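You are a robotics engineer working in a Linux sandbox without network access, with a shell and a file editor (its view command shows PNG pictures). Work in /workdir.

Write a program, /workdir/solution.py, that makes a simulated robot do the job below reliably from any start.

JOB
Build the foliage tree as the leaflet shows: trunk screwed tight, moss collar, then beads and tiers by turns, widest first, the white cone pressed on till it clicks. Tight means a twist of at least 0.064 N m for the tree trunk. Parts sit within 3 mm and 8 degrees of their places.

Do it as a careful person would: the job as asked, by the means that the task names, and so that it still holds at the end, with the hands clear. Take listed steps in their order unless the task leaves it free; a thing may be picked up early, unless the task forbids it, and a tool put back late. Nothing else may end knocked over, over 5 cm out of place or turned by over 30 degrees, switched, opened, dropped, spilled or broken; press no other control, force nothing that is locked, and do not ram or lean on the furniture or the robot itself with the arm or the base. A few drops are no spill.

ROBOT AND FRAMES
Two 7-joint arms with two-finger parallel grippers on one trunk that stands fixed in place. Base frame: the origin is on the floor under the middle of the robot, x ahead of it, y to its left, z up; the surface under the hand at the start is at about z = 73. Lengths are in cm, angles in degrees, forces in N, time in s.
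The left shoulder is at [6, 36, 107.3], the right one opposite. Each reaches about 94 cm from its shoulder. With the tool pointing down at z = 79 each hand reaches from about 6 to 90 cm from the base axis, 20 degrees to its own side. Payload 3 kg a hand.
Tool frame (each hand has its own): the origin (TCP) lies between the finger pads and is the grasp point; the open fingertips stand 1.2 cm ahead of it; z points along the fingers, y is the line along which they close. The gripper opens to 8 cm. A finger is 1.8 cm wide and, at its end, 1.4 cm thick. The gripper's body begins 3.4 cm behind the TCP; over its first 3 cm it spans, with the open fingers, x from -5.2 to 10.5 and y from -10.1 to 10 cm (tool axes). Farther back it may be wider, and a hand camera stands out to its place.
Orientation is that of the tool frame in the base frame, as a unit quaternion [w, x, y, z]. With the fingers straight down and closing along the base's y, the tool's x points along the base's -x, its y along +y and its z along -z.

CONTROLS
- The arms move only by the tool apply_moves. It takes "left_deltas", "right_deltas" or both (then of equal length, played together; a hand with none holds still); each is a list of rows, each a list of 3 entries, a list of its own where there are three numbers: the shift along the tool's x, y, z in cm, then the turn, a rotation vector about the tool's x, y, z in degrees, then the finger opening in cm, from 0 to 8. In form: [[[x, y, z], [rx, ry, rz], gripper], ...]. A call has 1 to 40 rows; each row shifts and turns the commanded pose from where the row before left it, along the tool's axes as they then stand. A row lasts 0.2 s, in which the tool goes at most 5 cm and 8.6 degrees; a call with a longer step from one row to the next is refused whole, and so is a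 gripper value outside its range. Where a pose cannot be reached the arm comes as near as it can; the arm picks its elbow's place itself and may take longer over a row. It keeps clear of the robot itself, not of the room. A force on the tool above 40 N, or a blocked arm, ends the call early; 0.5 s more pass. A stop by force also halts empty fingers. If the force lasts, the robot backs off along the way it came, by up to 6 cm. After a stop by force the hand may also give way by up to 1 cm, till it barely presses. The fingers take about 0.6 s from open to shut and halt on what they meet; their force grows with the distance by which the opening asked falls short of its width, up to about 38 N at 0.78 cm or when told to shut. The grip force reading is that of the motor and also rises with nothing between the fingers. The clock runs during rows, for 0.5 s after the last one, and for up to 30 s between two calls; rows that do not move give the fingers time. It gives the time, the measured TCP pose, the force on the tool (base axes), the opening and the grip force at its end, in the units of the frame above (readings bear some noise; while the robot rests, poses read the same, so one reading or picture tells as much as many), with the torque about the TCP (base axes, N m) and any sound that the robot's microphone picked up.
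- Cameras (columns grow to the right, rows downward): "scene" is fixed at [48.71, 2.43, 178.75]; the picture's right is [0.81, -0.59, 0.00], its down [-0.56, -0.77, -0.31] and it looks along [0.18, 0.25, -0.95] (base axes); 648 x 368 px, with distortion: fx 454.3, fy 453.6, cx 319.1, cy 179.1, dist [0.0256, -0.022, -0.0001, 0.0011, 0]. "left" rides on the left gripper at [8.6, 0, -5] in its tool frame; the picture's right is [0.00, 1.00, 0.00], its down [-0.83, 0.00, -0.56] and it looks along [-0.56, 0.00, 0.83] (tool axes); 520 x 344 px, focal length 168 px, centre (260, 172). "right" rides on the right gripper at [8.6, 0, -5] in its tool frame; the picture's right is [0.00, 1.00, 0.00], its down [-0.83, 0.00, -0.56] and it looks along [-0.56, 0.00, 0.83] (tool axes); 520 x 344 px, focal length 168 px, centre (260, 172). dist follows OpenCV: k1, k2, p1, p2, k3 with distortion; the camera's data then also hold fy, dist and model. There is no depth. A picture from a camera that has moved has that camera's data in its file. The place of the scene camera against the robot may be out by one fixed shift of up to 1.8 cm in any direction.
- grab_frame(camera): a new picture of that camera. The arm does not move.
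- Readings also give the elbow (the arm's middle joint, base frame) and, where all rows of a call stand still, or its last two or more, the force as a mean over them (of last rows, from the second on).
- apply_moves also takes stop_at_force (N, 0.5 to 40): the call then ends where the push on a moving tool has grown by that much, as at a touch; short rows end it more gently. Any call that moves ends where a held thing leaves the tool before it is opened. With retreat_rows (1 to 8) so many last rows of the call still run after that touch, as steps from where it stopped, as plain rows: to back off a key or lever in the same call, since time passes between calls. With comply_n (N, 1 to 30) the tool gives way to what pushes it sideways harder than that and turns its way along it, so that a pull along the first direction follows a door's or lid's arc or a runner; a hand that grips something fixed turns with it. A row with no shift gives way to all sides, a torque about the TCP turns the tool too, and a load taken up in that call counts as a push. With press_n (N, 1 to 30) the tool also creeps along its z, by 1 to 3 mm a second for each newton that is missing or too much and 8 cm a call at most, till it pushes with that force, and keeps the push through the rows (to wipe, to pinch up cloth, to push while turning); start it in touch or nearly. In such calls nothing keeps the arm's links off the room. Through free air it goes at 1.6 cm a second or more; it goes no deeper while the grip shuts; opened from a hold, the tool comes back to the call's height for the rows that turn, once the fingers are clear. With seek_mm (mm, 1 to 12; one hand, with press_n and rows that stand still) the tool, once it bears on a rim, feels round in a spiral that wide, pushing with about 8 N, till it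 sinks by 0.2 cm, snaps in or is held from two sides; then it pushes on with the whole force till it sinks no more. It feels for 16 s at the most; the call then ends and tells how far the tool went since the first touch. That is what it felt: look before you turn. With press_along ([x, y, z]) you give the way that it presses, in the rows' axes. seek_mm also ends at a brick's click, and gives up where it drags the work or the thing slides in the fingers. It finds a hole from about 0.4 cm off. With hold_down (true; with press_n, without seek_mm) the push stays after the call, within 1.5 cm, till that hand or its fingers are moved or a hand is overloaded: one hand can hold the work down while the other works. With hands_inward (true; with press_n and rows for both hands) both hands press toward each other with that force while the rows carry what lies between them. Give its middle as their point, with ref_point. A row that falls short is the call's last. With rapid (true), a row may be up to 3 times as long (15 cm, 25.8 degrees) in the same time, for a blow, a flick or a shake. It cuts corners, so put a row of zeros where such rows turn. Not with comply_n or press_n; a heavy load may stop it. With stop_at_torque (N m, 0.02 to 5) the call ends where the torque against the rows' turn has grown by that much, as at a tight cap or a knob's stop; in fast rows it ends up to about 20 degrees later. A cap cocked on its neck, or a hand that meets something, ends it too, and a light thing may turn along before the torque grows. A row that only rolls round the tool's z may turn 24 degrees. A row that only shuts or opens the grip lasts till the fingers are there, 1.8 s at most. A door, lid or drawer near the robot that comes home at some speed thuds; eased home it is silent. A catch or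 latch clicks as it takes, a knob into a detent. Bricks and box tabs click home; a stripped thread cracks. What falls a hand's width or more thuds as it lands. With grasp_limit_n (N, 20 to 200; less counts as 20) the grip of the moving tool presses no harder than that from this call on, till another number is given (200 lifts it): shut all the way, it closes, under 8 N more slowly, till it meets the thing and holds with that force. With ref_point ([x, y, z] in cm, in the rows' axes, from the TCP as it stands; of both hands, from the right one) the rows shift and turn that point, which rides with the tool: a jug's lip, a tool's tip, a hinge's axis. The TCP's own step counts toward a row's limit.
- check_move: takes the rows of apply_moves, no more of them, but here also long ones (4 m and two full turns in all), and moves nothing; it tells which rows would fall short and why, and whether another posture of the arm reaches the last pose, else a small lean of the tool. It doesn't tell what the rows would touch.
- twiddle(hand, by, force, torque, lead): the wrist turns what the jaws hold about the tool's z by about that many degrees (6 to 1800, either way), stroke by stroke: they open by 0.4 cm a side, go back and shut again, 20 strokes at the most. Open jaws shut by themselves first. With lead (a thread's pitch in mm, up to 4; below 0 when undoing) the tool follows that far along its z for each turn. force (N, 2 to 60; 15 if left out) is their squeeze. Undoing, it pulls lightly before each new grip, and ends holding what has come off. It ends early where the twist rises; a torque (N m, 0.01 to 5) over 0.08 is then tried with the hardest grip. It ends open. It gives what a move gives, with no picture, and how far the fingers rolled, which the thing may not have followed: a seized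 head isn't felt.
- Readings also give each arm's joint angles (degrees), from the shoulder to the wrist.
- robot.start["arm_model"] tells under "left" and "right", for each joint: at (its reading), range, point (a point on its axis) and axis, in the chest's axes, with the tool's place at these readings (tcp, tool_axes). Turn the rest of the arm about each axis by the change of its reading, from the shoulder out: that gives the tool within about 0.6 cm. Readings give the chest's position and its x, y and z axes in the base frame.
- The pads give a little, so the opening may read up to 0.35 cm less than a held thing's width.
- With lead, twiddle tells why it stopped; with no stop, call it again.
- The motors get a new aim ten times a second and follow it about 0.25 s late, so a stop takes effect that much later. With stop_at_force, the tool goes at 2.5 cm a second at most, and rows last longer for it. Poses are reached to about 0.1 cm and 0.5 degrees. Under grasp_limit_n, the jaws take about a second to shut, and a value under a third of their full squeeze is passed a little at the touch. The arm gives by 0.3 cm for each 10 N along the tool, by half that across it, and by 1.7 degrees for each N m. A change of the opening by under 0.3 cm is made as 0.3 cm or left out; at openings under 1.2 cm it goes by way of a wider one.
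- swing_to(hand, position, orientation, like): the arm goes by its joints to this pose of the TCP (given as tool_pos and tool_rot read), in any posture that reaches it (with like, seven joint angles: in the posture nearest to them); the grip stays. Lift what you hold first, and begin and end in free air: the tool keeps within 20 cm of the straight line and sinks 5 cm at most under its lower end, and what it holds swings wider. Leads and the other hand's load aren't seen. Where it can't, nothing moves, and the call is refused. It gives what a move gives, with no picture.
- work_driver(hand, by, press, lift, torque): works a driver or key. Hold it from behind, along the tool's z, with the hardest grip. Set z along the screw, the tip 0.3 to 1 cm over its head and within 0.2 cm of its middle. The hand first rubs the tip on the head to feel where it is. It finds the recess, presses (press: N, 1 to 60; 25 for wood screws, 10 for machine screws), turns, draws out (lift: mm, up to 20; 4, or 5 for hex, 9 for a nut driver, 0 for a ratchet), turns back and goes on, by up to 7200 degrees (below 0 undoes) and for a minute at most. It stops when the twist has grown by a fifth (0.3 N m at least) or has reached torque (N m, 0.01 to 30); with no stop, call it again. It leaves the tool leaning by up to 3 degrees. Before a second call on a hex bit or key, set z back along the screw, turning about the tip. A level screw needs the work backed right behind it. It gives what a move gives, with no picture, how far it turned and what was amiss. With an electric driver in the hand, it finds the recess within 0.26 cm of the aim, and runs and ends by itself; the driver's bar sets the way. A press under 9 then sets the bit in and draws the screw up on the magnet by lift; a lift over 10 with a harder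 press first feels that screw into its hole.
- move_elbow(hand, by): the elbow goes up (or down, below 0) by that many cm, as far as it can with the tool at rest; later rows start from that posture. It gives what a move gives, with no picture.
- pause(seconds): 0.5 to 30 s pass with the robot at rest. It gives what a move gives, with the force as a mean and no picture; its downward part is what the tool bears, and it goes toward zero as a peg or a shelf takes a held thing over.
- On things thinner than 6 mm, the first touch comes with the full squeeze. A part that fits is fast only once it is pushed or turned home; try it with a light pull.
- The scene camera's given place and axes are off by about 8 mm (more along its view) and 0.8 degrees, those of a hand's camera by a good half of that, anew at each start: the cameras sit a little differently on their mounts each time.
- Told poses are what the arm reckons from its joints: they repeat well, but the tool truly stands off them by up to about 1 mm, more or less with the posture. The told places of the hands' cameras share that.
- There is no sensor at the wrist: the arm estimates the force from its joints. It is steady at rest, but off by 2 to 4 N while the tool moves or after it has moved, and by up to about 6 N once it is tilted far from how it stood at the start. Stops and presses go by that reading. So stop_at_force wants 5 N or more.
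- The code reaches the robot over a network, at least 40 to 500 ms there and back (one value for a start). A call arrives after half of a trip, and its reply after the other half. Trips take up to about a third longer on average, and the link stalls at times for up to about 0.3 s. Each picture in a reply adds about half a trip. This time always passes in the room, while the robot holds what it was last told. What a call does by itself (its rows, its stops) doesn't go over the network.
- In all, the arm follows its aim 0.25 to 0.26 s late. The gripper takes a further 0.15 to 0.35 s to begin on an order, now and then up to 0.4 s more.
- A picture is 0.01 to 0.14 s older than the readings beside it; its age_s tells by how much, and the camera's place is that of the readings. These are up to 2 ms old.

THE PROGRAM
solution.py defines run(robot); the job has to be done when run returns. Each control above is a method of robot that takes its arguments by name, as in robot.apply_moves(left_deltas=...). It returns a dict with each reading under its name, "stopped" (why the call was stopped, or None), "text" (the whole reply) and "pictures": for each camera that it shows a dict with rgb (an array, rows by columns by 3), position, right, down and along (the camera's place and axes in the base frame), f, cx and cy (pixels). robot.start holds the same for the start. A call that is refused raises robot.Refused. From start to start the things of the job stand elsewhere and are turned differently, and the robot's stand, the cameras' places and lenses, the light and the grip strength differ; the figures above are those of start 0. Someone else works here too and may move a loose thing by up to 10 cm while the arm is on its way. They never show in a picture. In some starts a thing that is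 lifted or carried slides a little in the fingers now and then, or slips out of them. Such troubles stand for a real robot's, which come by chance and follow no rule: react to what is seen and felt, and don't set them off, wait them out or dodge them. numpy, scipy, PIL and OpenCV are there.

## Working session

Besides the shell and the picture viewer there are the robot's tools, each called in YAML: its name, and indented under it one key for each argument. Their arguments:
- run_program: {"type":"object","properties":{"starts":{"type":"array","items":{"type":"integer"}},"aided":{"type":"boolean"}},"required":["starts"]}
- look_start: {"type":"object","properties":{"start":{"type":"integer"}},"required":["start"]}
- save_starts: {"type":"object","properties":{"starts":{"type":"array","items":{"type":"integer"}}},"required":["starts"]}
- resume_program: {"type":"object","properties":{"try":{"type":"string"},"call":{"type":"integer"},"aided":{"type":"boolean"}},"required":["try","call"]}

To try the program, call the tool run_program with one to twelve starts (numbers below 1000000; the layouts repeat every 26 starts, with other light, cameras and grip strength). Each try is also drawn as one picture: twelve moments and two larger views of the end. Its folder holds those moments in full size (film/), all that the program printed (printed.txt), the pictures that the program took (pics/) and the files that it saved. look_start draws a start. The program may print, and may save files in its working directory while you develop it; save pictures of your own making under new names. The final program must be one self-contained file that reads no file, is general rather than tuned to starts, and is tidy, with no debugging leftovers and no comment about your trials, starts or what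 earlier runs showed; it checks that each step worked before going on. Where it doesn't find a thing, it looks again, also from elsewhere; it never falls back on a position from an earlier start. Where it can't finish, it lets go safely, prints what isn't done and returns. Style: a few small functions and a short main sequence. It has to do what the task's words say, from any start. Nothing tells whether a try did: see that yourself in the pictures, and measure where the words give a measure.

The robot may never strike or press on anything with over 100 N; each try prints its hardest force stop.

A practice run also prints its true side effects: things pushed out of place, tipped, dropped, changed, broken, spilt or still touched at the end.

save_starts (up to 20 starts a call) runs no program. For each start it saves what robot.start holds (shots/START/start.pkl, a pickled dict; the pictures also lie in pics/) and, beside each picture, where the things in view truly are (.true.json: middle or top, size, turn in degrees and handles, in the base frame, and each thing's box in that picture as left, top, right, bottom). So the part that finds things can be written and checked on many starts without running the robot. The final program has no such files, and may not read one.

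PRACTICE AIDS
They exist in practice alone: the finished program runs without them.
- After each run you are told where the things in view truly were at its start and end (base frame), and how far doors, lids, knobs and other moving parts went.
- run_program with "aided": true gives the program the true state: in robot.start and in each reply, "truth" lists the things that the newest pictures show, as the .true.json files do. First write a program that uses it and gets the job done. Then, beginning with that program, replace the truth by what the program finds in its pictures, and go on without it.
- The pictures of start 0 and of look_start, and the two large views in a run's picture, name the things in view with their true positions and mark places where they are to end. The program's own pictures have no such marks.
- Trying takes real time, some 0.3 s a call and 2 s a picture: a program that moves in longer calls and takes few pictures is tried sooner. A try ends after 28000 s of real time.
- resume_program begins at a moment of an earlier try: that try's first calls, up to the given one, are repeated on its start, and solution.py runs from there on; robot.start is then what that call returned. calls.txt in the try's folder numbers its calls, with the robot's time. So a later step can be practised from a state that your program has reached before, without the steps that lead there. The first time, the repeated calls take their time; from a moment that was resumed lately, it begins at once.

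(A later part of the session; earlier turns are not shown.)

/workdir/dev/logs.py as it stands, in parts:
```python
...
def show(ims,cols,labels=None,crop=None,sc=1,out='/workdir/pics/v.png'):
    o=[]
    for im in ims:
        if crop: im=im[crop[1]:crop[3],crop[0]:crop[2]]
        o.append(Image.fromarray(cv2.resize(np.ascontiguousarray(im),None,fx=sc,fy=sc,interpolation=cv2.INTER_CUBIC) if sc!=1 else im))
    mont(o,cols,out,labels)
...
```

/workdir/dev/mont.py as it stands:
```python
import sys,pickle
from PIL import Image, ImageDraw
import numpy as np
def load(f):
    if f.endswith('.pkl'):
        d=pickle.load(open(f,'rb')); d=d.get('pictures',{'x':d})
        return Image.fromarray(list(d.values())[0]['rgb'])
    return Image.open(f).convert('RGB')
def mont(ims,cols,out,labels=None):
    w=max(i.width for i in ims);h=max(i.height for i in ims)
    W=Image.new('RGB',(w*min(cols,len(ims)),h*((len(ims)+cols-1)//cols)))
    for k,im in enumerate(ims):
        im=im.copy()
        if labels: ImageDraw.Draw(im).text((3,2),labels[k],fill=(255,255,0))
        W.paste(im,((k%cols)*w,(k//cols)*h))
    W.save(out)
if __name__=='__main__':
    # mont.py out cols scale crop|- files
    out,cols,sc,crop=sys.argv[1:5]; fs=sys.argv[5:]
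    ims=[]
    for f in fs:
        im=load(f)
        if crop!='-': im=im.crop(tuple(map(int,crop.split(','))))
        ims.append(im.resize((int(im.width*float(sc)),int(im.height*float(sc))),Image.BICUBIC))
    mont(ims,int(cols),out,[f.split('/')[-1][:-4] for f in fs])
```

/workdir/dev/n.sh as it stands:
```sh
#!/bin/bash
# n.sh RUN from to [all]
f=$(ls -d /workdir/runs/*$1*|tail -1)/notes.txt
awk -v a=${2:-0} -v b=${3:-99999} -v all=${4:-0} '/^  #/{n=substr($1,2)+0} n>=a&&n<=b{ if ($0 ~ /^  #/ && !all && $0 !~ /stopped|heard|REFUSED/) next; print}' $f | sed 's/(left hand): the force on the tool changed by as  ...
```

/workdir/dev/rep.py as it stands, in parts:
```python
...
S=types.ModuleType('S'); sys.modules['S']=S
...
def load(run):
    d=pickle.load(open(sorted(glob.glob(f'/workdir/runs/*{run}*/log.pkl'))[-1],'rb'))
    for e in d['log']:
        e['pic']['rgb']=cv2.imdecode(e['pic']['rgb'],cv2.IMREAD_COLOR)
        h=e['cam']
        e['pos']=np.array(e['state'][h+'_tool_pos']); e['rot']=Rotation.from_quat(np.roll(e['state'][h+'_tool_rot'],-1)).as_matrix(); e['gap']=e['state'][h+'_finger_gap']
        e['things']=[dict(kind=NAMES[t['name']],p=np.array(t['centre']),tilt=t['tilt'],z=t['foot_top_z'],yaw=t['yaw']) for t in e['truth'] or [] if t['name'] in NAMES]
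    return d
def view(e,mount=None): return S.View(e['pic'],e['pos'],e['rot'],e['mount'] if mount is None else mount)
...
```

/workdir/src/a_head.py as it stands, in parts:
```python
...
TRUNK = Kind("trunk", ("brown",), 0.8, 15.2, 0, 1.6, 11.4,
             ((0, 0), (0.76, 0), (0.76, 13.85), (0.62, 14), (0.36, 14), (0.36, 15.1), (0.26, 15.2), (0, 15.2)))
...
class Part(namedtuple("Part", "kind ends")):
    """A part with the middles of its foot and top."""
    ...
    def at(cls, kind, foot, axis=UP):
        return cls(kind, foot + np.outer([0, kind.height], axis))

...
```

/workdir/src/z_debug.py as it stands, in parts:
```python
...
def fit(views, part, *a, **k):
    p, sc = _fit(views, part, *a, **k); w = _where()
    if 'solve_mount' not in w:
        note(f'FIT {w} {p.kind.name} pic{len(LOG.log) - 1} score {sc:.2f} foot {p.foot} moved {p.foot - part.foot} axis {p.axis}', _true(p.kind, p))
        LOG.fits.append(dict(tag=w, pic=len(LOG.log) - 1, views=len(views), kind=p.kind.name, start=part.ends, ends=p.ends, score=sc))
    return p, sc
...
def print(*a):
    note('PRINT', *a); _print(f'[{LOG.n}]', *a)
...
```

```bash
cd /workdir && grep -n -E "stopped|REFUSED" runs/017_start118/notes.txt | grep -v "changed by" | cut -c1-300 | head; echo; W=250 dev/n.sh 017_start116 | grep -v "^SURVEY" | cut -c1-220 | head -230
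```

```text
211:  #219 491s apply elocate/set_down/release [86.25, 31.39, 75.54] gap 3.46 F [-0.9, -1.0, -0.1] q [3, 65, 1, 71, -3, 25, -174] stopped in row 1 (left hand): the force on the tool passed its limit a

BOARD [76.6  27.77  0.  ] [15.75 40.88] [1. 0. 0.] [-0.2  -0.22  2.57]
FIT survey/find_trunk trunk pic4 score 0.61 foot [67.98 15.89 74.1 ] moved [-0.12  0.24  0.  ] axis [0. 0. 1.] err [ 0.28 -0.11] top 0.10 tilt 0
FIT calibrate moss collar pic4 score 0.89 foot [67.48 40.16 74.32] moved [-0.13  0.02  0.22] axis [0. 0. 1.] err [0.28 0.16] top 0.22 tilt 0
  #45 84s apply calibrate [67.57, 40.3, 75.51] gap 8.01 F [-0.9, -1.2, 1.4] stopped in row 26 touch
MOUNT [ 8.49 -0.08 -5.15] [-0.04  0.23  0.05] worst 1.9 floor 74.17
FIT survey/find_trunk trunk pic15 score 0.62 foot [67.68 15.86 74.17] moved [-0.18  0.22  0.  ] axis [0. 0. 1.] err [-0.02 -0.14] top 0.17 tilt 0
FIT examine bead pic17 score 0.62 foot [79.71 21.68 74.17] moved [-0.14  0.04  0.  ] axis [0. 0. 1.] err [ 0.01 -0.02] top 0.07 tilt 0
EXAMINED bead [79.71 21.68 74.17] [0. 0. 1.] err [ 0.01 -0.02] top 0.07 tilt 0
CHOOSE bead [79.71 21.68 74.17] -> [65.6   3.27 74.17] room 1.8 z [-0.09  0.15 -0.98] q [ 15.  51.  -4.  46.  -4.  90. -48.]
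FIT relocate/take bead pic18 score 0.70 foot [79.73 21.65 74.17] moved [ 0.02 -0.03  0.  ] axis [0. 0. 1.] err [ 0.03 -0.05] top 0.07 tilt 0
  #80 172s apply relocate/set_down [65.74, 3.33, 75.67] gap 2.42 F [-0.7, 1.6, -2.3] stopped in row 19 touch
FIT survey/find_trunk trunk pic21 score 0.61 foot [67.63 15.86 74.17] moved [-0.22  0.22  0.  ] axis [0. 0. 1.] err [-0.07 -0.14] top 0.17 tilt 0
FIT examine bead pic23 score 0.62 foot [79.63 27.46 74.17] moved [0.02 0.06 0.  ] axis [0. 0. 1.] err [ 0.03 -0.04] top 0.07 tilt 0
EXAMINED bead [79.63 27.46 74.17] [0. 0. 1.] err [ 0.03 -0.04] top 0.07 tilt 0
CHOOSE bead [79.63 27.46 74.17] -> [65.6  58.77 74.17] room 3.0 z [ 0.17 -0.04 -0.98] q [  -9.   33.   20.   82.  -12.   57. -179.]
FIT relocate/take bead pic24 score 0.62 foot [79.64 27.44 74.17] moved [ 0.01 -0.02  0.  ] axis [0. 0. 1.] err [ 0.04 -0.06] top 0.07 tilt 0
  #115 255s apply relocate/set_down [65.55, 58.83, 75.64] gap 2.45 F [0.1, -0.6, 0.7] stopped in row 19 touch
FIT survey/find_trunk trunk pic27 score 0.60 foot [67.67 15.86 74.17] moved [-0.19  0.22  0.  ] axis [0. 0. 1.] err [-0.03 -0.14] top 0.17 tilt 0
FIT examine bead pic29 score 0.61 foot [79.69 33.28 74.17] moved [ 0.09 -0.11  0.  ] axis [0. 0. 1.] err [-0.01 -0.02] top 0.07 tilt 0
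EXAMINED bead [79.69 33.28 74.17] [0. 0. 1.] err [-0.01 -0.02] top 0.07 tilt 0
CHOOSE bead [79.69 33.28 74.17] -> [65.6  -4.23 74.17] room 3.5 z [ 0.17  0.   -0.98] q [   2.   30.   -0.   84.   -0.   56. -178.]
FIT relocate/take bead pic30 score 0.62 foot [79.71 33.29 74.17] moved [0.02 0.01 0.  ] axis [0. 0. 1.] err [ 0.01 -0.01] top 0.07 tilt 0
  #150 341s apply relocate/set_down [65.66, -4.19, 75.67] gap 2.52 F [0.6, -0.9, 1.0] stopped in row 19 touch
FIT survey/find_trunk trunk pic33 score 0.60 foot [67.65 15.86 74.17] moved [-0.21  0.21  0.  ] axis [0. 0. 1.] err [-0.05 -0.14] top 0.17 tilt 0
FIT examine white cone pic35 score 0.63 foot [85.43 30.5  74.17] moved [ 0.32 -0.15  0.  ] axis [0. 0. 1.] err [ 0.03 -0.  ] top 0.07 tilt 0
EXAMINED white cone [85.43 30.5  74.17] [0. 0. 1.] err [ 0.03 -0.  ] top 0.07 tilt 0
CHOOSE white cone [85.43 30.5  74.17] -> [85.1  34.77 74.17] room 3.5 z [ 0.16  0.07 -0.98] q [   7.   46.   -3.   57.   -3.   68. -150.]
FIT relocate/take white cone pic36 score 0.62 foot [85.37 30.46 74.17] moved [-0.05 -0.04  0.  ] axis [0. 0. 1.] err [-0.03 -0.04] top 0.07 tilt 0
FIT survey/find_trunk trunk pic39 score 0.60 foot [67.64 15.87 74.17] moved [-0.21  0.23  0.  ] axis [0. 0. 1.] err [-0.06 -0.13] top 0.17 tilt 0
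FIT examine trunk pic41 score 0.67 foot [67.68 16.01 74.17] moved [0.04 0.14 0.  ] axis [0. 0. 1.] err [-0.02  0.01] top 0.17 tilt 0
EXAMINED trunk [67.68 16.01 74.17] [0. 0. 1.] err [-0.02  0.01] top 0.17 tilt 0
CHOOSE trunk [67.68 16.01 74.17] -> [67.85 27.64 78.17] room 11.7 z [ 0.  0. -1.] q [  18.   19.    0.   98.    0.   62. -174.]
FIT fetch/take trunk pic42 score 0.80 foot [67.67 16.02 74.17] moved [-0.02  0.    0.  ] axis [0. 0. 1.] err [-0.03  0.02] top 0.17 tilt 0
  #218 484s apply ch/stand_trunk/touch_off [68.54, 24.78, 90.79] gap 1.54 F [-1.3, 0.7, 0.6] stopped in row 21 touch
TOUCHED trunk slid -0.00 [68.46 24.74 80.36]
FIT fetch/stand_trunk trunk pic43 score 0.75 foot [68.4  24.78 80.35] moved [-0.05  0.04  0.  ] axis [ 0. -0.  1.] err [-0.08 -0.03] top 0.15 tilt 0
FIT fetch/stand_trunk base pic43 score 0.51 foot [67.58 27.52 74.17] moved [-0.27 -0.12  0.  ] axis [0. 0. 1.] err [-0.12  0.02] top -1.33 tilt 0
  #227 496s apply fetch/stand_trunk/lower [67.7, 27.54, 91.16] gap 1.54 F [-1.3, -1.4, 1.2] stopped in row 10 touch
LOWERED trunk [67.6  27.54 78.55] goal [67.58 27.52 78.17]
FIT survey/find_trunk trunk pic46 score 0.67 foot [67.62 27.62 78.47] moved [-0.24 -0.03  0.  ] axis [0. 0. 1.] err [-0.08  0.12] top -0.03 tilt 0
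FIT screw_trunk/sight_trunk trunk pic48 score 0.68 foot [67.56 27.56 78.17] moved [-0.29 -0.33  0.  ] axis [0. 0. 1.] err [-0.14  0.06] top -0.33 tilt 0
  #253 624s twidd screw_trunk [67.63, 27.48, 90.87] gap 2.55 F [-0.4, 0.7, -0.1] q [-11, 26, 20, 110, -12, 46, -118] fingers rolled: 163.0 | strokes: 3 | stopped: the twist at the wrist rose to the torque asked for
FIT inspect/sight_trunk trunk pic50 score 0.73 foot [67.62 27.47 78.17] moved [ 0.05 -0.09  0.  ] axis [0. 0. 1.] err [ 0.02 -0.03] top 0.07 tilt 0
INSPECTED done 1 base [67.62 27.47]
FIT examine moss collar pic55 score 0.91 foot [67.22 40.02 74.17] moved [ 0.11 -0.13  0.  ] axis [0. 0. 1.] err [0.02 0.02] top 0.07 tilt 0
EXAMINED moss collar [67.22 40.02 74.17] [0. 0. 1.] err [0.02 0.02] top 0.07 tilt 0
CHOOSE moss collar [67.22 40.02 74.17] -> [67.62 27.47 89.27] room 3.3 z [ 0.11 -0.33 -0.94] q [ -4.  12.  -5. 111.  25.  57.  86.]
FIT fetch/take moss collar pic56 score 0.93 foot [67.2  40.02 74.17] moved [-0.01  0.    0.  ] axis [0. 0. 1.] err [0.   0.02] top 0.07 tilt 0
  #296 714s apply tch/mount_part/touch_off [67.81, 28.58, 94.93] gap 4.97 F [-2.6, -1.3, -0.3] stopped in row 14 touch
TOUCHED moss collar slid -0.06 [67.72 28.57 93.9 ]
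LOWERED moss collar [67.72 27.45 89.35] goal [67.62 27.47 89.27]
  #302 725s apply fetch/release [67.73, 27.46, 90.92] gap 6.75 F [-0.8, 0.9, -0.8] q [4, 35, 3, 90, 1, 74, 7] heard: thud
FIT inspect/sight_trunk trunk pic58 score 0.74 foot [67.63 27.51 78.17] moved [0.02 0.04 0.  ] axis [0. 0. 1.] err [0.03 0.01] top 0.07 tilt 0
INSPECTED done 2 base [67.63 27.51]
FIT examine bead pic63 score 0.64 foot [70.2   8.98 74.17] moved [-0.16 -0.16  0.  ] axis [0. 0. 1.] err [-0.   -0.02] top 0.07 tilt 0
EXAMINED bead [70.2   8.98 74.17] [0. 0. 1.] err [-0.   -0.02] top 0.07 tilt 0
CHOOSE bead [70.2   8.98 74.17] -> [67.63 27.51 89.27] room 3.5 z [ 0.11  0.33 -0.94] q [ 23.  31.   7.  81. -24.  74. -71.]
FIT fetch/take bead pic64 score 0.69 foot [70.21  8.96 74.17] moved [ 0.01 -0.02  0.  ] axis [0. 0. 1.] err [ 0.01 -0.04] top 0.07 tilt 0
  #342 809s apply tch/mount_part/touch_off [68.05, 28.57, 94.88] gap 2.42 F [-0.7, 0.3, -0.7] stopped in row 14 touch
TOUCHED bead slid -0.10 [67.93 28.6  93.94]
LOWERED bead [67.71 27.43 89.32] goal [67.63 27.51 89.27]
  #348 820s apply fetch/release [67.76, 27.41, 90.84] gap 4.03 F [0.1, -0.9, 0.2] q [10, 35, -2, 90, 0, 75, -4] heard: thud
FIT inspect/sight_trunk trunk pic66 score 0.73 foot [67.61 27.51 78.17] moved [-0.03 -0.01  0.  ] axis [0. 0. 1.] err [0.01 0.01] top 0.07 tilt 0
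INSPECTED done 3 base [67.61 27.51]
FIT examine widest tier pic71 score 0.73 foot [82.7  58.   75.07] moved [0.09 0.36 0.  ] axis [0. 0. 1.] err [-0.  0.] top 0.07 tilt 0
EXAMINED widest tier [82.7  58.   75.07] [0. 0. 1.] err [-0.  0.] top 0.07 tilt 0
CHOOSE widest tier [82.7  58.   75.07] -> [67.61 27.51 88.67] room 6.6 z [ 0.16  0.07 -0.98] q [ -15.   46.   -1.   59.   -1.   66. -171.]
FIT fetch/take widest tier pic72 score 0.74 foot [82.7  58.03 75.07] moved [0.   0.03 0.  ] axis [0. 0. 1.] err [0.   0.03] top 0.07 tilt 0
  #388 900s apply tch/mount_part/touch_off [67.68, 26.39, 95.46] gap 2.48 F [-0.5, -0.4, -0.2] stopped in row 14 touch
TOUCHED widest tier slid -0.05 [67.68 26.38 93.93]
LOWERED widest tier [67.7  27.5  88.74] goal [67.61 27.51 88.67]
  #394 912s apply fetch/release [67.68, 27.52, 90.84] gap 4.41 F [-2.4, -0.7, -0.7] q [6, 21, 2, 119, -3, 30, -170] heard: thud
FIT inspect/sight_trunk trunk pic74 score 0.76 foot [67.61 27.51 78.17] moved [0. 0. 0.] axis [0. 0. 1.] err [0.01 0.01] top 0.07 tilt 0
INSPECTED done 4 base [67.61 27.51]
FIT examine bead pic79 score 0.64 foot [65.84  3.27 74.17] moved [-0.01 -0.13  0.  ] axis [0. 0. 1.] err [ 0.04 -0.03] top 0.07 tilt 0
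EXAMINED bead [65.84  3.27 74.17] [0. 0. 1.] err [ 0.04 -0.03] top 0.07 tilt 0
CHOOSE bead [65.84  3.27 74.17] -> [67.61 27.51 89.27] room 4.2 z [ 0.17  0.3  -0.94] q [ 28.  27.   7.  88. -25.  69. -76.]
FIT fetch/take bead pic80 score 0.69 foot [65.82  3.25 74.17] moved [-0.02 -0.01  0.  ] axis [0. 0. 1.] err [ 0.02 -0.05] top 0.07 tilt 0
  #434 991s apply tch/mount_part/touch_off [68.02, 28.53, 95.03] gap 2.34 F [-0.4, -0.2, 0.9] stopped in row 13 touch
TOUCHED bead slid -0.04 [67.95 28.54 93.96]
LOWERED bead [67.74 27.45 89.36] goal [67.61 27.51 89.27]
FIT inspect/sight_trunk trunk pic82 score 0.77 foot [67.6  27.51 78.17] moved [-0.01 -0.    0.  ] axis [0. 0. 1.] err [0.   0.01] top 0.07 tilt 0
INSPECTED done 5 base [67.6  27.51]
FIT examine wide tier pic87 score 0.78 foot [83.69 -3.52 74.47] moved [ 0.33 -0.92  0.  ] axis [0. 0. 1.] err [-0.01 -0.02] top 0.07 tilt 0
EXAMINED wide tier [83.69 -3.52 74.47] [0. 0. 1.] err [-0.01 -0.02] top 0.07 tilt 0
CHOOSE wide tier [83.69 -3.52 74.47] -> [67.6  27.51 88.67] room 3.5 z [ 0.46 -0.2  -0.87] q [  28.   52.   -1.   54.   -1.   43. -176.]
FIT fetch/take wide tier pic88 score 0.76 foot [83.65 -3.5  74.47] moved [-0.04  0.02  0.  ] axis [0. 0. 1.] err [-0.05 -0.  ] top 0.07 tilt 0
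  #476 1072s apply fetch/mount_part/carry [83.6, -3.5, 91.3] gap 0.0 F [-0.1, -0.9, 1.9] stopped in row 5 (left hand): the held thing left the tool; the comman
PRINT Setback: stopped in row 5 (left hand): the held thing left the tool; the commanded pose is now the measured one
FIT inspect/sight_trunk trunk pic90 score 0.76 foot [67.58 27.52 78.17] moved [-0.02  0.01  0.  ] axis [0. 0. 1.] err [-0.02  0.02] top 0.07 tilt 0
INSPECTED done 5 base [67.58 27.52]
PRINT Setback: the tree's base is not in sight
FIT inspect/sight_trunk trunk pic95 score 0.77 foot [67.59 27.5  78.17] moved [ 0.01 -0.02  0.  ] axis [0. 0. 1.] err [-0.01 -0.  ] top 0.07 tilt 0
INSPECTED done 5 base [67.59 27.5 ]
FIT examine wide tier pic100 score 0.78 foot [83.64 -3.43 74.47] moved [ 0.29 -0.83  0.  ] axis [0. 0. 1.] err [ 0.04 -0.03] top 0.07 tilt 0
EXAMINED wide tier [83.64 -3.43 74.47] [0. 0. 1.] err [ 0.04 -0.03] top 0.07 tilt 0
CHOOSE wide tier [83.64 -3.43 74.47] -> [67.59 27.5  88.67] room 3.5 z [ 0.46 -0.2  -0.87] q [  28.   52.   -1.   55.   -1.   43. -176.]
FIT fetch/take wide tier pic101 score 0.78 foot [83.57 -3.41 74.47] moved [-0.07  0.02  0.  ] axis [0. 0. 1.] err [-0.03 -0.01] top 0.07 tilt 0
  #547 1197s apply tch/mount_part/touch_off [68.51, 26.79, 95.6] gap 2.48 F [-0.7, 1.8, 0.9] stopped in row 13 touch
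TOUCHED wide tier slid -0.03 [68.48 26.78 93.97]
LOWERED wide tier [67.63 27.49 88.64] goal [67.59 27.5  88.67]
FIT inspect/sight_trunk trunk pic103 score 0.86 foot [67.6  27.54 78.17] moved [0.01 0.04 0.  ] axis [0. 0. 1.] err [0.   0.04] top 0.07 tilt 0
INSPECTED done 6 base [67.6  27.54]
FIT examine bead pic108 score 0.63 foot [72.26  3.   74.17] moved [-0.1  -0.14  0.  ] axis [0. 0. 1.] err [-0.04  0.  ] top 0.07 tilt 0
EXAMINED bead [72.26  3.   74.17] [0. 0. 1.] err [-0.04  0.  ] top 0.07 tilt 0
CHOOSE bead [72.26  3.   74.17] -> [67.6  27.54 89.27] room 4.9 z [ 0.23  0.25 -0.94] q [ 27.  35.   5.  76. -25.  67. -92.]
FIT fetch/take bead pic109 score 0.69 foot [72.24  2.99 74.17] moved [-0.02 -0.02  0.  ] axis [0. 0. 1.] err [-0.06 -0.01] top 0.07 tilt 0
  #597 1294s apply tch/mount_part/touch_off [67.98, 28.61, 94.85] gap 2.48 F [-0.6, 0.4, 0.0] stopped in row 14 touch
TOUCHED bead slid -0.08 [67.93 28.63 93.9 ]
LOWERED bead [67.69 27.51 89.38] goal [67.6  27.54 89.27]
FIT inspect/sight_trunk trunk pic111 score 0.86 foot [67.6  27.5  78.17] moved [-0.   -0.04  0.  ] axis [0. 0. 1.] err [ 0. -0.] top 0.07 tilt 0
INSPECTED done 7 base [67.6 27.5]
FIT examine middle tier pic116 score 0.71 foot [81.68 11.31 75.07] moved [ 0.07 -0.58  0.  ] axis [0. 0. 1.] err [-0.02  0.01] top 0.07 tilt 0
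EXAMINED middle tier [81.68 11.31 75.07] [0. 0. 1.] err [-0.02  0.01] top 0.07 tilt 0
CHOOSE middle tier [81.68 11.31 75.07] -> [67.6  27.5  88.67] room 6.6 z [ 0.17 -0.04 -0.98] q [  19.   45.   -1.   60.   -1.   65. -174.]
FIT fetch/take middle tier pic117 score 0.76 foot [81.67 11.34 75.07] moved [-0.    0.03  0.  ] axis [0. 0. 1.] err [-0.03  0.04] top 0.07 tilt 0
  #647 1388s apply tch/mount_part/touch_off [67.73, 26.46, 95.44] gap 2.62 F [-1.5, -0.2, -1.3] stopped in row 14 touch
TOUCHED middle tier slid -0.02 [67.68 26.46 93.96]
LOWERED middle tier [67.69 27.5  88.81] goal [67.6  27.5  88.67]
FIT inspect/sight_trunk trunk pic119 score 0.80 foot [67.65 27.53 78.17] moved [0.05 0.03 0.  ] axis [0. 0. 1.] err [0.05 0.03] top 0.07 tilt 0
INSPECTED done 8 base [67.65 27.53]
FIT examine bead pic124 score 0.64 foot [65.55 58.82 74.17] moved [-0.06 -0.08  0.  ] axis [0. 0. 1.] err [0.05 0.02] top 0.07 tilt 0
EXAMINED bead [65.55 58.82 74.17] [0. 0. 1.] err [0.05 0.02] top 0.07 tilt 0
CHOOSE bead [65.55 58.82 74.17] -> [67.65 27.53 89.27] room 5.0 z [-0.05  0.17 -0.98] q [-32.  18.  15. 101. -17.  62. -82.]
FIT fetch/take bead pic125 score 0.70 foot [65.55 58.82 74.17] moved [0. 0. 0.] axis [0. 0. 1.] err [0.05 0.02] top 0.07 tilt 0
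  #695 1482s apply tch/mount_part/touch_off [68.2, 28.5, 94.78] gap 2.48 F [-1.2, -0.4, 0.3] stopped in row 14 touch
TOUCHED bead slid -0.09 [68.24 28.49 93.93]
  #700 1492s apply fetch/mount_part/lower [67.54, 27.55, 91.23] gap 2.48 F [-0.8, -1.3, -0.3] stopped in row 23 touch
LOWERED bead [67.57 27.54 89.82] goal [67.65 27.53 89.27]
FIT inspect/sight_trunk trunk pic127 score 0.79 foot [67.65 27.53 78.17] moved [-0.  0.  0.] axis [0. 0. 1.] err [0.05 0.03] top 0.07 tilt 0
INSPECTED done 9 base [67.65 27.53]
FIT examine narrow tier pic132 score 0.76 foot [79.67 42.74 74.47] moved [0.07 0.09 0.  ] axis [0. 0. 1.] err [-0.03  0.04] top 0.07 tilt 0
EXAMINED narrow tier [79.67 42.74 74.47] [0. 0. 1.] err [-0.03  0.04] top 0.07 tilt 0
CHOOSE narrow tier [79.67 42.74 74.47] -> [67.65 27.53 88.67] room 5.0 z [ 0.11 -0.33 -0.94] q [-6. 36. -5. 74. 25. 69. 89.]
FIT fetch/take narrow tier pic133 score 0.79 foot [79.71 42.79 74.47] moved [0.04 0.05 0.  ] axis [0. 0. 1.] err [0.01 0.09] top 0.07 tilt 0
  #743 1582s apply tch/mount_part/touch_off [67.78, 28.64, 95.53] gap 2.48 F [-0.5, 0.3, 0.2] stopped in row 14 touch
TOUCHED narrow tier slid -0.04 [67.74 28.63 93.9 ]
LOWERED narrow tier [67.7 27.5 88.8] goal [67.65 27.53 88.67]
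FIT inspect/sight_trunk trunk pic135 score 0.84 foot [67.65 27.51 78.17] moved [ 0.   -0.02  0.  ] axis [0. 0. 1.] err [0.05 0.01] top 0.07 tilt 0
INSPECTED done 10 base [67.65 27.51]
FIT examine bead pic140 score 0.61 foot [65.61 -4.27 74.17] moved [ 0.   -0.16  0.  ] axis [0. 0. 1.] err [ 0.01 -0.07] top 0.07 tilt 0
EXAMINED bead [65.61 -4.27 74.17] [0. 0. 1.] err [ 0.01 -0.07] top 0.07 tilt 0
CHOOSE bead [65.61 -4.27 74.17] -> [67.65 27.51 89.77] room 5.4 z [ 0.28  0.2  -0.94] q [ 34.  30.   5.  85. -25.  62. -95.]
FIT fetch/take bead pic141 score 0.66 foot [65.6  -4.26 74.17] moved [-0.    0.01  0.  ] axis [0. 0. 1.] err [ 0.   -0.06] top 0.07 tilt 0
  #791 1676s apply tch/mount_part/touch_off [67.87, 28.52, 95.09] gap 2.42 F [-1.0, -0.6, 1.3] stopped in row 13 touch
TOUCHED bead slid 0.00 [67.91 28.5  93.92]
LOWERED bead [67.69 27.5  89.75] goal [67.65 27.51 89.77]
FIT inspect/sight_trunk trunk pic143 score 0.64 foot [67.47 27.66 78.17] moved [-0.18  0.15  0.  ] axis [0. 0. 1.] err [-0.13  0.16] top 0.07 tilt 0
INSPECTED done 11 base [67.47 27.66]
FIT examine narrowest tier pic148 score 0.73 foot [69.24 50.   74.97] moved [-0.36 -0.14  0.  ] axis [0. 0. 1.] err [0.04 0.  ] top 0.07 tilt 0
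EXAMINED narrowest tier [69.24 50.   74.97] [0. 0. 1.] err [0.04 0.  ] top 0.07 tilt 0
CHOOSE narrowest tier [69.24 50.   74.97] -> [67.47 27.66 90.97] room 5.2 z [ 0.16  0.07 -0.98] q [ -10.   14.   -2.  108.   -2.   48. -167.]
FIT fetch/take narrowest tier pic149 score 0.75 foot [69.27 50.   74.97] moved [ 0.03 -0.    0.  ] axis [0. 0. 1.] err [0.07 0.  ] top 0.07 tilt 0
  #839 1768s apply tch/mount_part/touch_off [67.36, 26.57, 95.47] gap 2.52 F [-1.8, 0.8, 1.9] stopped in row 13 touch
TOUCHED narrowest tier slid 0.00 [67.37 26.49 93.95]
  #844 1776s apply fetch/mount_part/lower [67.63, 27.61, 94.13] gap 2.52 F [0.7, -1.2, -0.2] stopped in row 13 touch
LOWERED narrowest tier [67.69 27.61 91.03] goal [67.47 27.66 90.97]
FIT inspect/sight_trunk trunk pic151 score 0.64 foot [67.4  27.36 78.17] moved [-0.07 -0.3   0.  ] axis [0. 0. 1.] err [-0.2  -0.14] top 0.07 tilt 0
INSPECTED done 12 base [67.4  27.36]
FIT examine white cone pic156 score 0.62 foot [85.32 34.79 74.17] moved [0.22 0.15 0.  ] axis [0. 0. 1.] err [ 0.02 -0.01] top 0.07 tilt 0
EXAMINED white cone [85.32 34.79 74.17] [0. 0. 1.] err [ 0.02 -0.01] top 0.07 tilt 0
CHOOSE white cone [85.32 34.79 74.17] -> [67.4  27.36 92.17] room 2.4 z [ 0.2  -0.61 -0.77] q [-12.  46.   9.  63.  36.  67.  89.]
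FIT fetch/take white cone pic157 score 0.65 foot [85.23 34.83 74.17] moved [-0.09  0.04  0.  ] axis [0. 0. 1.] err [-0.07  0.03] top 0.07 tilt 0
  #892 1869s apply tch/mount_part/touch_off [66.58, 27.02, 95.01] gap 1.99 F [-2.8, 0.5, 0.3] stopped in row 14 touch
TOUCHED white cone slid -0.06 [66.62 27.02 93.96]
  #899 1878s apply fetch/mount_part/lower [67.51, 27.55, 94.15] gap 1.99 F [0.0, 0.8, 0.2] stopped in row 9 touchh
LOWERED white cone [67.52 27.52 92.51] goal [67.4  27.36 92.17]
  #900 1881s apply ch/mount_part/press_cone [67.56, 27.57, 94.02] gap 1.99 F [1.2, -1.0, 20.9] q [0, 19, 2, 118, 59, 45, 65] heard: snap
INSPECTED done 13 base [67.4  27.36]
PRINT The tree is built.
CPU 48.443645589
```

```bash
cd /workdir && W=330 dev/n.sh 017_start118 210 224 1; W=200 dev/n.sh 017_start2 70 92 1; W=300 dev/n.sh 017_start2 250 262 1
```

```text
  #210 469s apply relocate/take [86.25, 31.33, 75.73] gap 3.67 F [-2.1, 1.2, -0.9] q [2, 64, 1, 70, -5, 25, -173] 
  #211 470s apply relocate/take [86.24, 31.33, 75.73] gap 1.96 F [-2.0, 1.4, -0.8] q [2, 64, 1, 71, -6, 25, -173] 
  #212 472s apply relocate/set_down/carry [86.27, 31.51, 103.08] gap 1.96 F [-0.6, -0.5, -1.3] q [2, 39, 2, 73, -4, 48, -175] 
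  #213 473s swing relocate/set_down/carry [86.22, 31.37, 103.11] gap 1.96 F [-0.3, -0.6, -1.6] q [2, 39, 2, 74, -4, 47, -175] 
  #214 483s apply relocate/set_down/carry [86.13, 31.24, 80.32] gap 1.96 F [-1.5, 1.2, -0.7] q [2, 58, 2, 75, -5, 27, -174] 
  #215 484s pause relocate/set_down/carry [86.12, 31.24, 80.3] gap 1.96 F [-1.5, 1.3, -0.8] q [2, 58, 2, 75, -5, 27, -174] 
  #216 484s apply relocate/set_down/carry [86.23, 31.37, 80.17] gap 1.96 F [-1.9, 1.2, -0.6] q [2, 58, 2, 75, -5, 27, -174] 
  #217 485s pause relocate/set_down/carry [86.23, 31.36, 80.17] gap 1.96 F [-1.8, 1.3, -0.7] q [2, 58, 2, 75, -5, 27, -174] 
  #218 490s apply relocate/set_down [86.29, 31.38, 75.73] gap 1.96 F [1.1, -0.3, 2.6] q [3, 64, 1, 71, -3, 25, -174] 
  #219 491s apply elocate/set_down/release [86.25, 31.39, 75.54] gap 3.46 F [-0.9, -1.0, -0.1] stopped in row 1 (left hand): the force on the tool passed its limit a
  #220 492s apply elocate/set_down/release [86.2, 31.43, 81.51] gap 3.46 F [-0.9, 0.5, -0.5] q [2, 57, 1, 76, -4, 27, -174] 
  #221 494s apply survey/look_down [86.21, 31.43, 103.09] gap 7.99 F [0.4, 0.8, -1.0] q [2, 39, 3, 74, -4, 47, -175] 
  #222 496s swing survey/look_down [62.1, 27.41, 103.12] gap 7.99 F [0.1, 1.3, -2.4] q [7, -3, 0, 140, -16, 14, -157] 
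  #223 497s pause survey/look_down [62.14, 27.41, 103.11] gap 7.99 F [0.0, 1.1, -2.4] q [7, -3, 0, 139, -16, 14, -158] 
  #70 140s apply relocate/take [79.6, 27.39, 76.8] gap 4.2 F [3.3, 1.1, 0.7] q [-6, 56, 15, 84, -20, 33, -175] 
  #71 141s pause relocate/take [79.62, 27.4, 76.82] gap 4.2 F [3.9, 0.1, 0.9] q [-6, 56, 15, 84, -20, 33, -175] 
  #72 143s apply relocate/take [79.63, 27.42, 75.67] gap 4.2 F [2.5, 0.2, 0.4] q [-6, 57, 15, 83, -20, 32, -174] 
  #73 144s apply relocate/take [79.63, 27.43, 75.68] gap 2.44 F [2.1, 0.8, 0.3] q [-6, 57, 15, 83, -20, 32, -174] 
  #74 146s apply relocate/set_down/carry [79.53, 27.38, 96.08] gap 2.44 F [1.2, -1.2, -0.8] q [-9, 37, 20, 86, -14, 49, -178] 
PRINT TEST DROP bead [79.53 27.38 94.52]
  #75 147s apply relocate/set_down/carry [79.63, 27.32, 96.12] gap 3.84 F [1.6, -2.1, 1.6] q [-9, 37, 20, 86, -14, 50, -178] heard: thud
  #76 148s pause relocate/set_down/carry [79.63, 27.32, 96.13] gap 3.84 F [1.6, -2.1, 1.7] q [-9, 37, 20, 86, -14, 50, -178] 
  #77 150s pause relocate/set_down/carry [79.63, 27.32, 96.13] gap 3.84 F [1.7, -2.0, 1.6] q [-9, 37, 20, 86, -14, 50, -178] 
  #78 151s apply relocate/set_down/carry [79.67, 27.46, 103.14] gap 3.84 F [1.7, 0.0, -0.5] q [-10, 33, 21, 82, -12, 58, -179] 
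  #79 152s apply relocate/set_down/carry [79.67, 27.46, 103.13] gap 0.0 F [1.7, 0.0, -0.6] q [-10, 33, 21, 82, -12, 58, -179] 
PRINT Setback: test drop
  #80 154s apply recover/release [79.67, 27.46, 103.13] gap 3.99 F [1.8, 0.2, -0.4] q [-10, 33, 21, 82, -12, 58, -179] 
  #81 154s apply recover/release [79.67, 27.47, 103.13] gap 3.99 F [1.6, 0.2, -0.5] q [-10, 33, 21, 82, -12, 58, -179] 
  #82 156s swing survey/look_down [74.47, 28.17, 103.14] gap 3.99 F [2.8, 0.6, 0.4] q [10, 16, -4, 115, -6, 20, -168] 
  #83 157s pause survey/look_down [74.45, 28.14, 103.09] gap 3.99 F [3.0, 1.4, -0.6] q [10, 16, -4, 115, -6, 20, -168] 
  #85 160s swing survey/look_down [74.49, 50.76, 103.14] gap 3.99 F [3.1, 0.6, -1.8] q [-12, 17, 0, 112, 0, 20, -181] 
  #86 161s pause survey/look_down [74.49, 50.73, 103.15] gap 3.99 F [2.9, 0.6, -1.8] q [-12, 17, 0, 112, 0, 20, -181] 
  #88 163s swing survey/look_down [74.52, 5.13, 103.07] gap 3.99 F [3.4, 0.2, -0.1] q [15, 27, 11, 96, -32, 34, -132] 
  #89 164s pause survey/look_down [74.53, 5.17, 103.18] gap 3.99 F [3.5, 1.3, -0.9] q [15, 27, 12, 96, -32, 34, -132] 
FIT survey/find_trunk trunk pic21 score 0.31 foot [71.97  8.04 74.12] moved [-1.35  0.08  0.  ] axis [0. 0. 1.] err [ 4.27 -7.96] top 0.12 tilt 0
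FIT survey/find_trunk trunk pic21 score 0.35 foot [79.23 19.87 73.11] moved [-0.59 -0.49 -3.01] axis [0.02 0.99 0.14] err [11.65 11.39] top -13.91 tilt 0
PRINT Setback: the trunk is not in sight
  #91 168s apply recover/release [74.49, 5.31, 103.16] gap 8.0 F [4.4, 1.6, -0.8] q [15, 27, 12, 96, -32, 33, -132] 
  #92 169s apply recover/release [74.44, 5.35, 103.11] gap 8.0 F [3.1, 0.8, 0.5] q [15, 27, 12, 96, -32, 33, -132] 
  #250 512s swing relocate/take [86.49, 30.55, 103.13] gap 8.0 F [3.0, 0.5, -0.9] q [4, 47, 5, 58, -22, 66, -117] 
  #251 522s apply relocate/take [86.55, 30.53, 80.27] gap 8.0 F [2.6, 1.2, -0.1] q [5, 64, 3, 61, -26, 46, -110] 
  #252 523s pause relocate/take [86.55, 30.53, 80.28] gap 8.0 F [2.7, 1.2, -0.1] q [5, 64, 3, 61, -26, 46, -110] 
FIT relocate/take white cone pic51 score 0.63 foot [86.47 30.58 74.12] moved [-0.04  0.02  0.  ] axis [0. 0. 1.] err [-0.03 -0.02] top 0.02 tilt 0
  #254 525s apply relocate/take [86.48, 30.59, 76.91] gap 3.74 F [2.1, 0.7, 0.6] q [5, 68, 2, 59, -26, 44, -109] 
  #255 526s pause relocate/take [86.49, 30.59, 76.93] gap 3.74 F [2.0, 0.5, 0.5] q [5, 68, 2, 59, -26, 44, -109] 
  #256 528s apply relocate/take [86.54, 30.54, 75.78] gap 3.74 F [2.9, 0.5, -0.2] q [5, 69, 2, 58, -26, 44, -109] 
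  #257 529s apply relocate/take [86.53, 30.54, 75.75] gap 2.02 F [2.6, 0.3, -0.7] q [5, 69, 2, 58, -26, 44, -109] 
  #258 531s apply relocate/set_down/carry [86.5, 30.44, 103.04] gap 2.02 F [2.2, -1.0, 0.7] q [4, 47, 6, 58, -23, 65, -117] 
  #259 swing_to REFUSED it found no way there; nothing moved
PRINT Setback: it found no way there; nothing moved
  #260 532s swing recover/set_down/carry [86.46, 30.62, 103.08] gap 2.02 F [2.5, 1.5, 1.5] q [4, 47, 6, 58, -23, 65, -117] 
  #261 542s apply recover/set_down/carry [86.37, 30.59, 80.34] gap 2.02 F [4.7, 0.1, -0.6] q [4, 63, 3, 62, -27, 46, -109] 
  #262 543s pause recover/set_down/carry [86.37, 30.6, 80.33] gap 2.02 F [4.7, 0.0, -0.8] q [4, 63, 3, 62, -27, 46, -109] 
```

```bash
cd /workdir && cat > dev/t20.py <<'E'
from rep import *
d=load('017_start116'); L=d['log']
ims=[]
for i in (85,91,92,93): 
    print(i,L[i]['n'],L[i]['tag'],L[i]['pos']); ims.append(L[i]['pic']['rgb'])
show(np.vstack([np.hstack(ims[:2]),np.hstack(ims[2:])]))
E
cd dev && python t20.py; sed -n 1,30p logs.py
```

```text
85 459 survey/look_down [ 62.59   5.3  103.15]
91 499 survey/look_down [ 74.58  27.71 103.17]
92 502 survey/look_down [ 74.59  50.25 103.2 ]
93 505 survey/look_down [ 74.63   5.4  103.14]
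import pickle,glob,cv2,numpy as np,sys
sys.path.insert(0,'/workdir/dev')
from mont import mont
from PIL import Image
from scipy.spatial.transform import Rotation
np.set_printoptions(precision=2,suppress=True,linewidth=200)
NAMES = {"moss collar": "collar", "spacer bead": "bead", "white cone topper": "topper", "tree trunk": "trunk", "concrete tree base": "base",
         **{k + " tier": k for k in ("widest", "wide", "middle", "narrow", "narrowest")}}
def load(run):
    d=pickle.load(open(glob.glob(f'/workdir/runs/*{run}/log.pkl')[-1],'rb'))
    for e in d['log']:
        e['pic']['rgb']=cv2.imdecode(e['pic']['rgb'],cv2.IMREAD_COLOR)
        h=e['cam'] if e['cam']!='scene' else 'left'
        e['pos']=np.array(e['state'][h+'_tool_pos']); e['rot']=Rotation.from_quat(np.roll(e['state'][h+'_tool_rot'],-1)).as_matrix(); e['gap']=e['state'][h+'_finger_gap']
        e['things']=[dict(kind=NAMES[t['name']],p=np.array(t['centre']),tilt=t['tilt'],z=t['foot_top_z'],yaw=t['yaw']) for t in e['truth'] or [] if t['name'] in NAMES]
    return d['log']
def show(ims,cols,labels=None,crop=None,sc=1,out='/workdir/pics/v.png'):
    o=[]
    for im in ims:
        if crop: im=im[crop[1]:crop[3],crop[0]:crop[2]]
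        o.append(Image.fromarray(cv2.resize(np.ascontiguousarray(im),None,fx=sc,fy=sc,interpolation=cv2.INTER_CUBIC) if sc!=1 else im))
    mont(o,cols,out,labels)
_load=load
def load(run):
    L=_load(run)
    H=[e for e in L if e['cam']=='left']
    A=np.concatenate([np.c_[e['rot'],np.eye(3)] for e in H]); y=np.concatenate([e['pic']['position']-e['pos'] for e in H])
    x,*_=np.linalg.lstsq(A,y,rcond=None)
    for e in H: e['pic']['position']=np.array(e['pic']['position'])-x[3:]
    return LTraceback (most recent call last):
  File "/workdir/dev/t20.py", line 6, in <module>
    show(np.vstack([np.hstack(ims[:2]),np.hstack(ims[2:])]))
    ~~~~^^^^^^^^^^^^^^^^^^^^^^^^^^^^^^^^^^^^^^^^^^^^^^^^^^^^
TypeError: show() missing 1 required positional argument: 'cols'
```

```bash
cd /workdir/dev && sed -i 's/^show.*/show(ims,2)/' t20.py && python t20.py
```

```text
85 459 survey/look_down [ 62.59   5.3  103.15]
91 499 survey/look_down [ 74.58  27.71 103.17]
92 502 survey/look_down [ 74.59  50.25 103.2 ]
93 505 survey/look_down [ 74.63   5.4  103.14]
```

View /workdir/pics/v.png

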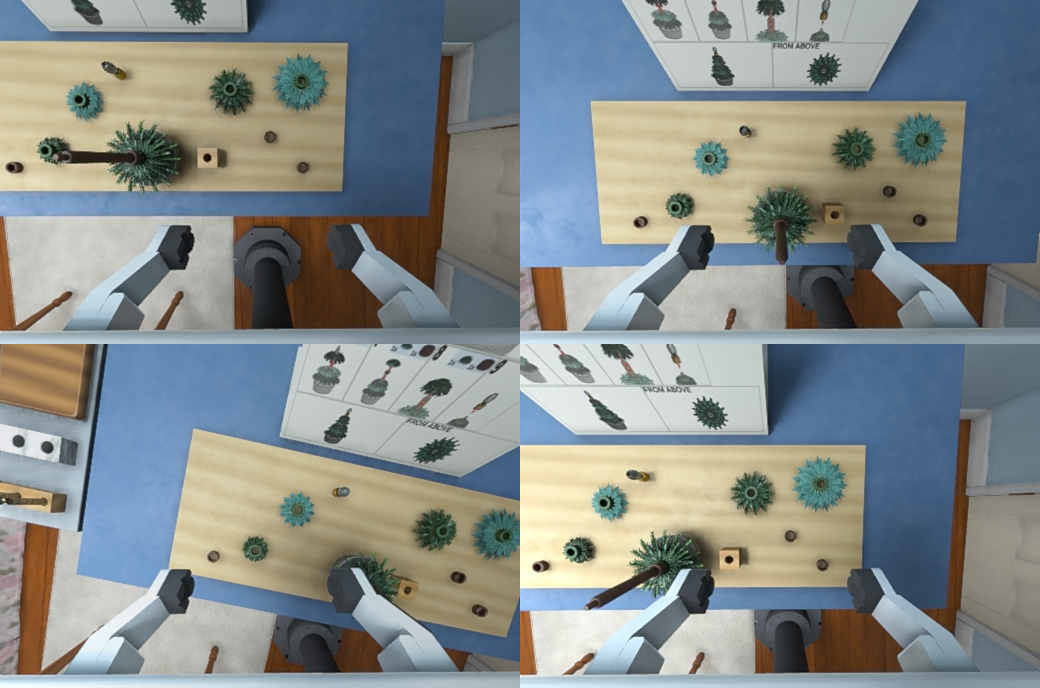

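```bash
cd /workdir && grep -c " swing" runs/01[3-7]*/notes.txt | awk -F: '{s+=$2} END {print s}'; grep -B3 "REFUSED" runs/01[0-7]*/notes.txt | cut -c1-250; grep CHOOSE runs/017_start2/notes.txt | sed -n 5,9p; grep -h "#219" runs/017_start118/calls.txt | cut -c1-400; sed -n 217,221p runs/017_start118/calls.txt | cut -c1-500; sed -n 258,262p runs/017_start2/calls.txt | cut -c1-500
```

```text
2118
runs/017_start2/notes.txt-  #256 528s apply relocate/take [86.54, 30.54, 75.78] gap 3.74 F [2.9, 0.5, -0.2] q [5, 69, 2, 58, -26, 44, -109] 
runs/017_start2/notes.txt-  #257 529s apply relocate/take [86.53, 30.54, 75.75] gap 2.02 F [2.6, 0.3, -0.7] q [5, 69, 2, 58, -26, 44, -109] 
runs/017_start2/notes.txt-  #258 531s apply relocate/set_down/carry [86.5, 30.44, 103.04] gap 2.02 F [2.2, -1.0, 0.7] q [4, 47, 6, 58, -23, 65, -117] 
runs/017_start2/notes.txt:  #259 swing_to REFUSED it found no way there; nothing moved
CHOOSE white cone [85.43 30.43 74.12] -> [86.44 30.58 74.12] room 3.5 z [ 0.17  0.04 -0.98] q [   6.   45.   -2.   59.   -2.   66. -163.]
CHOOSE white cone [86.5  30.56 74.12] -> [65.44 57.58 74.12] room 4.1 z [ 0.23  0.25 -0.94] q [   4.   47.    6.   58.  -23.   65. -117.]
CHOOSE white cone [86.53 30.69 74.12] -> [86.44 30.58 74.12] room 4.4 z [ 0.33 -0.07 -0.94] q [ -10.   42.   19.   71.  -12.   49. -183.]
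CHOOSE white cone [86.58 30.58 74.12] -> [86.44 30.58 74.12] room 4.3 z [ 0.33 -0.07 -0.94] q [ -10.   42.   19.   71.  -12.   49. -183.]
CHOOSE white cone [86.51 30.51 74.12] -> [86.44 30.58 74.12] room 4.4 z [ 0.33 -0.07 -0.94] q [ -10.   42.   19.   71.  -12.   49. -183.]
217 485.4 s pause
218 489.8 s apply_moves
219 490.8 s apply_moves
220 491.7 s apply_moves
221 493.8 s apply_moves
258 531.4 s apply_moves
259 532.3 s swing_to
260 542.0 s apply_moves
261 543.0 s pause
262 543.8 s apply_moves
```

```bash
cd /workdir/dev && cat > t21.py <<'E'
from rep import *
for run in ['017_start116','015_start103','015_start105','015_start106','015_start107']:
    try: d=load(run)
    except Exception as ex: continue
    L=d['log']; print(run)
    for i,e in enumerate(L):
        if i and e['tag'].startswith('inspect') and L[i-1]['tag']==e['tag'] and L[i-1]['n']>e['n']-4 and e['done']>=8 and e['done']<12:
            b=[t for t in e['things'] if t['kind']=='base']
            if not b: continue
            b=b[0]['p']; vs=[view(L[i-1]),view(e)]
            out=[]
            for lev in (11.5,12.6,13.2,13.8,None):
                pr=((0.76,lev),)+S.TRUNK.profile[2:] if lev else S.TRUNK.profile[4:]
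                p,s=S.fit(vs,S.Part.at(S.TRUNK,np.r_[b[:2]+[.2,-.2],e['floor']+4]),1.2*S.LEVEL,profile=pr)
                out.append(f'{lev}: {(p.foot-b)[:2]} {s:.2f}')
            print(i,e['done'],' | '.join(out))
E
python t21.py; ls ../runs | tail -40 | tr '\n' ' '
```

```text
017_start116
127 8 11.5: [0.05 0.03] 0.79 | 12.6: [0.05 0.02] 0.76 | 13.2: [0.04 0.01] 0.73 | 13.8: [-0.01  0.01] 0.69 | None: [ 0.03 -0.02] 0.68
135 9 11.5: [0.05 0.01] 0.84 | 12.6: [0.02 0.01] 0.82 | 13.2: [0.   0.02] 0.80 | 13.8: [-0.02  0.02] 0.76 | None: [-0.   -0.02] 0.75
143 10 11.5: [-0.14  0.16] 0.64 | 12.6: [-0.11  0.08] 0.69 | 13.2: [-0.07  0.07] 0.74 | 13.8: [-0.06  0.01] 0.76 | None: [ 0.02 -0.  ] 0.74
151 11 11.5: [-0.21 -0.14] 0.64 | 12.6: [-0.06  0.06] 0.73 | 13.2: [-0.01  0.05] 0.72 | 13.8: [-0.08  0.05] 0.67 | None: [-0.07  0.02] 0.66
015_start105
015_start106
011_start106 011_start107 011_start108 011_start109 011_start110 011_start111 011_start112 012_start101 013_start101 013_start104 014_start101 014_start104 015_start101 015_start104 015_start105 015_start106 016_start0 016_start1 016_start113 016_start114 016_start115 016_start116 016_start117 016_start118 016_start2 016_start3 016_start4 016_start5 017_start0 017_start1 017_start113 017_start114 017_start115 017_start116 017_start117 017_start118 017_start2 017_start3 017_start4 017_start5 
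```

```bash
cd /workdir/dev && cat > t22.py <<'E'
from rep import *
rng=np.random.default_rng(0)
for run in ['017_start116','015_start101','015_start104','015_start105','015_start106','014_start101','014_start104']:
    d=load(run)
    L=d['log']; print(run)
    for f in d['fits']:
        if f['kind']=='trunk' and any(w in f['tag'] for w in('examine','take','screw')):
            e=L[f['pic']]; vs=[view(x) for x in L[f['pic']-f['views']+1:f['pic']+1]]
            b=[t for t in e['things'] if t['kind']=='trunk']
            if not b or b[0]['tilt']>5: continue
            b=b[0]['p']; out=[]
            for lev in (11.5,12.6,13.2):
                pr=((0.76,lev),)+S.TRUNK.profile[2:]
                r=[S.fit(vs,S.Part(S.TRUNK,f['start']+np.r_[rng.normal(0,.3,2),0]),1.2*S.LEVEL,profile=pr) for _ in range(4)]
                out.append(f'{lev}: {max(np.linalg.norm((p.foot-b)[:2]) for p,s in r):.2f} {min(s for p,s in r):.2f}')
            print(f['pic'],f['tag'],len(vs),' | '.join(out))
E
python t22.py
```

```text
017_start116
41 examine 2 11.5: 0.02 0.67 | 12.6: 0.06 0.65 | 13.2: 0.07 0.64
42 fetch/take 1 11.5: 0.04 0.80 | 12.6: 0.01 0.77 | 13.2: 0.01 0.74
48 screw_trunk/sight_trunk 2 11.5: 0.15 0.68 | 12.6: 0.22 0.66 | 13.2: 0.25 0.64
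015_start101
48 take 2 11.5: 0.04 0.76 | 12.6: 0.04 0.72 | 13.2: 0.04 0.69
54 screw_trunk/sight_tree 2 11.5: 0.15 0.72 | 12.6: 0.18 0.69 | 13.2: 0.19 0.65
56 screw_trunk/sight_tree 2 11.5: 0.07 0.79 | 12.6: 0.08 0.76 | 13.2: 0.08 0.74
015_start104
29 take 2 11.5: 0.08 0.73 | 12.6: 0.08 0.69 | 13.2: 0.09 0.66
35 screw_trunk/sight_tree 2 11.5: 0.06 0.69 | 12.6: 0.27 0.60 | 13.2: 1.88 0.32
015_start105
33 take 2 11.5: 0.17 0.69 | 12.6: 0.17 0.68 | 13.2: 0.17 0.66
39 screw_trunk/sight_tree 2 11.5: 0.12 0.68 | 12.6: 0.19 0.64 | 13.2: 0.22 0.59
41 screw_trunk/sight_tree 2 11.5: 0.09 0.81 | 12.6: 0.10 0.78 | 13.2: 0.10 0.75
015_start106
29 take 2 11.5: 0.03 0.78 | 12.6: 0.06 0.72 | 13.2: 0.07 0.68
35 screw_trunk/sight_tree 2 11.5: 0.14 0.68 | 12.6: 0.22 0.62 | 13.2: 0.26 0.58
37 screw_trunk/sight_tree 2 11.5: 0.04 0.80 | 12.6: 0.04 0.76 | 13.2: 0.04 0.71
014_start101
31 examine 3 11.5: 0.20 0.55 | 12.6: 0.22 0.51 | 13.2: 0.19 0.50
33 take 2 11.5: 0.09 0.77 | 12.6: 0.09 0.74 | 13.2: 0.10 0.71
39 screw_trunk/sight_tree 2 11.5: 0.16 0.71 | 12.6: 0.19 0.68 | 13.2: 0.21 0.65
41 screw_trunk/sight_tree 2 11.5: 0.06 0.77 | 12.6: 0.06 0.74 | 13.2: 0.06 0.72
014_start104
31 examine 3 11.5: 0.22 0.54 | 12.6: 0.22 0.51 | 13.2: 0.16 0.51
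33 take 2 11.5: 0.07 0.73 | 12.6: 0.06 0.69 | 13.2: 0.07 0.67
37 examine 3 11.5: 7.75 0.31 | 12.6: 7.80 0.33 | 13.2: 7.79 0.34
39 take 2 11.5: 10.72 0.32 | 12.6: 10.71 0.27 | 13.2: 10.66 0.37
42 examine 3 11.5: 7.83 0.31 | 12.6: 7.85 0.34 | 13.2: 7.85 0.34
44 take 2 11.5: 10.27 0.31 | 12.6: 9.53 0.33 | 13.2: 10.08 0.40
49 screw_trunk/sight_tree 2 11.5: 0.09 0.67 | 12.6: 0.13 0.63 | 13.2: 0.14 0.60
51 screw_trunk/sight_tree 2 11.5: 0.07 0.73 | 12.6: 0.06 0.70 | 13.2: 0.06 0.69
```

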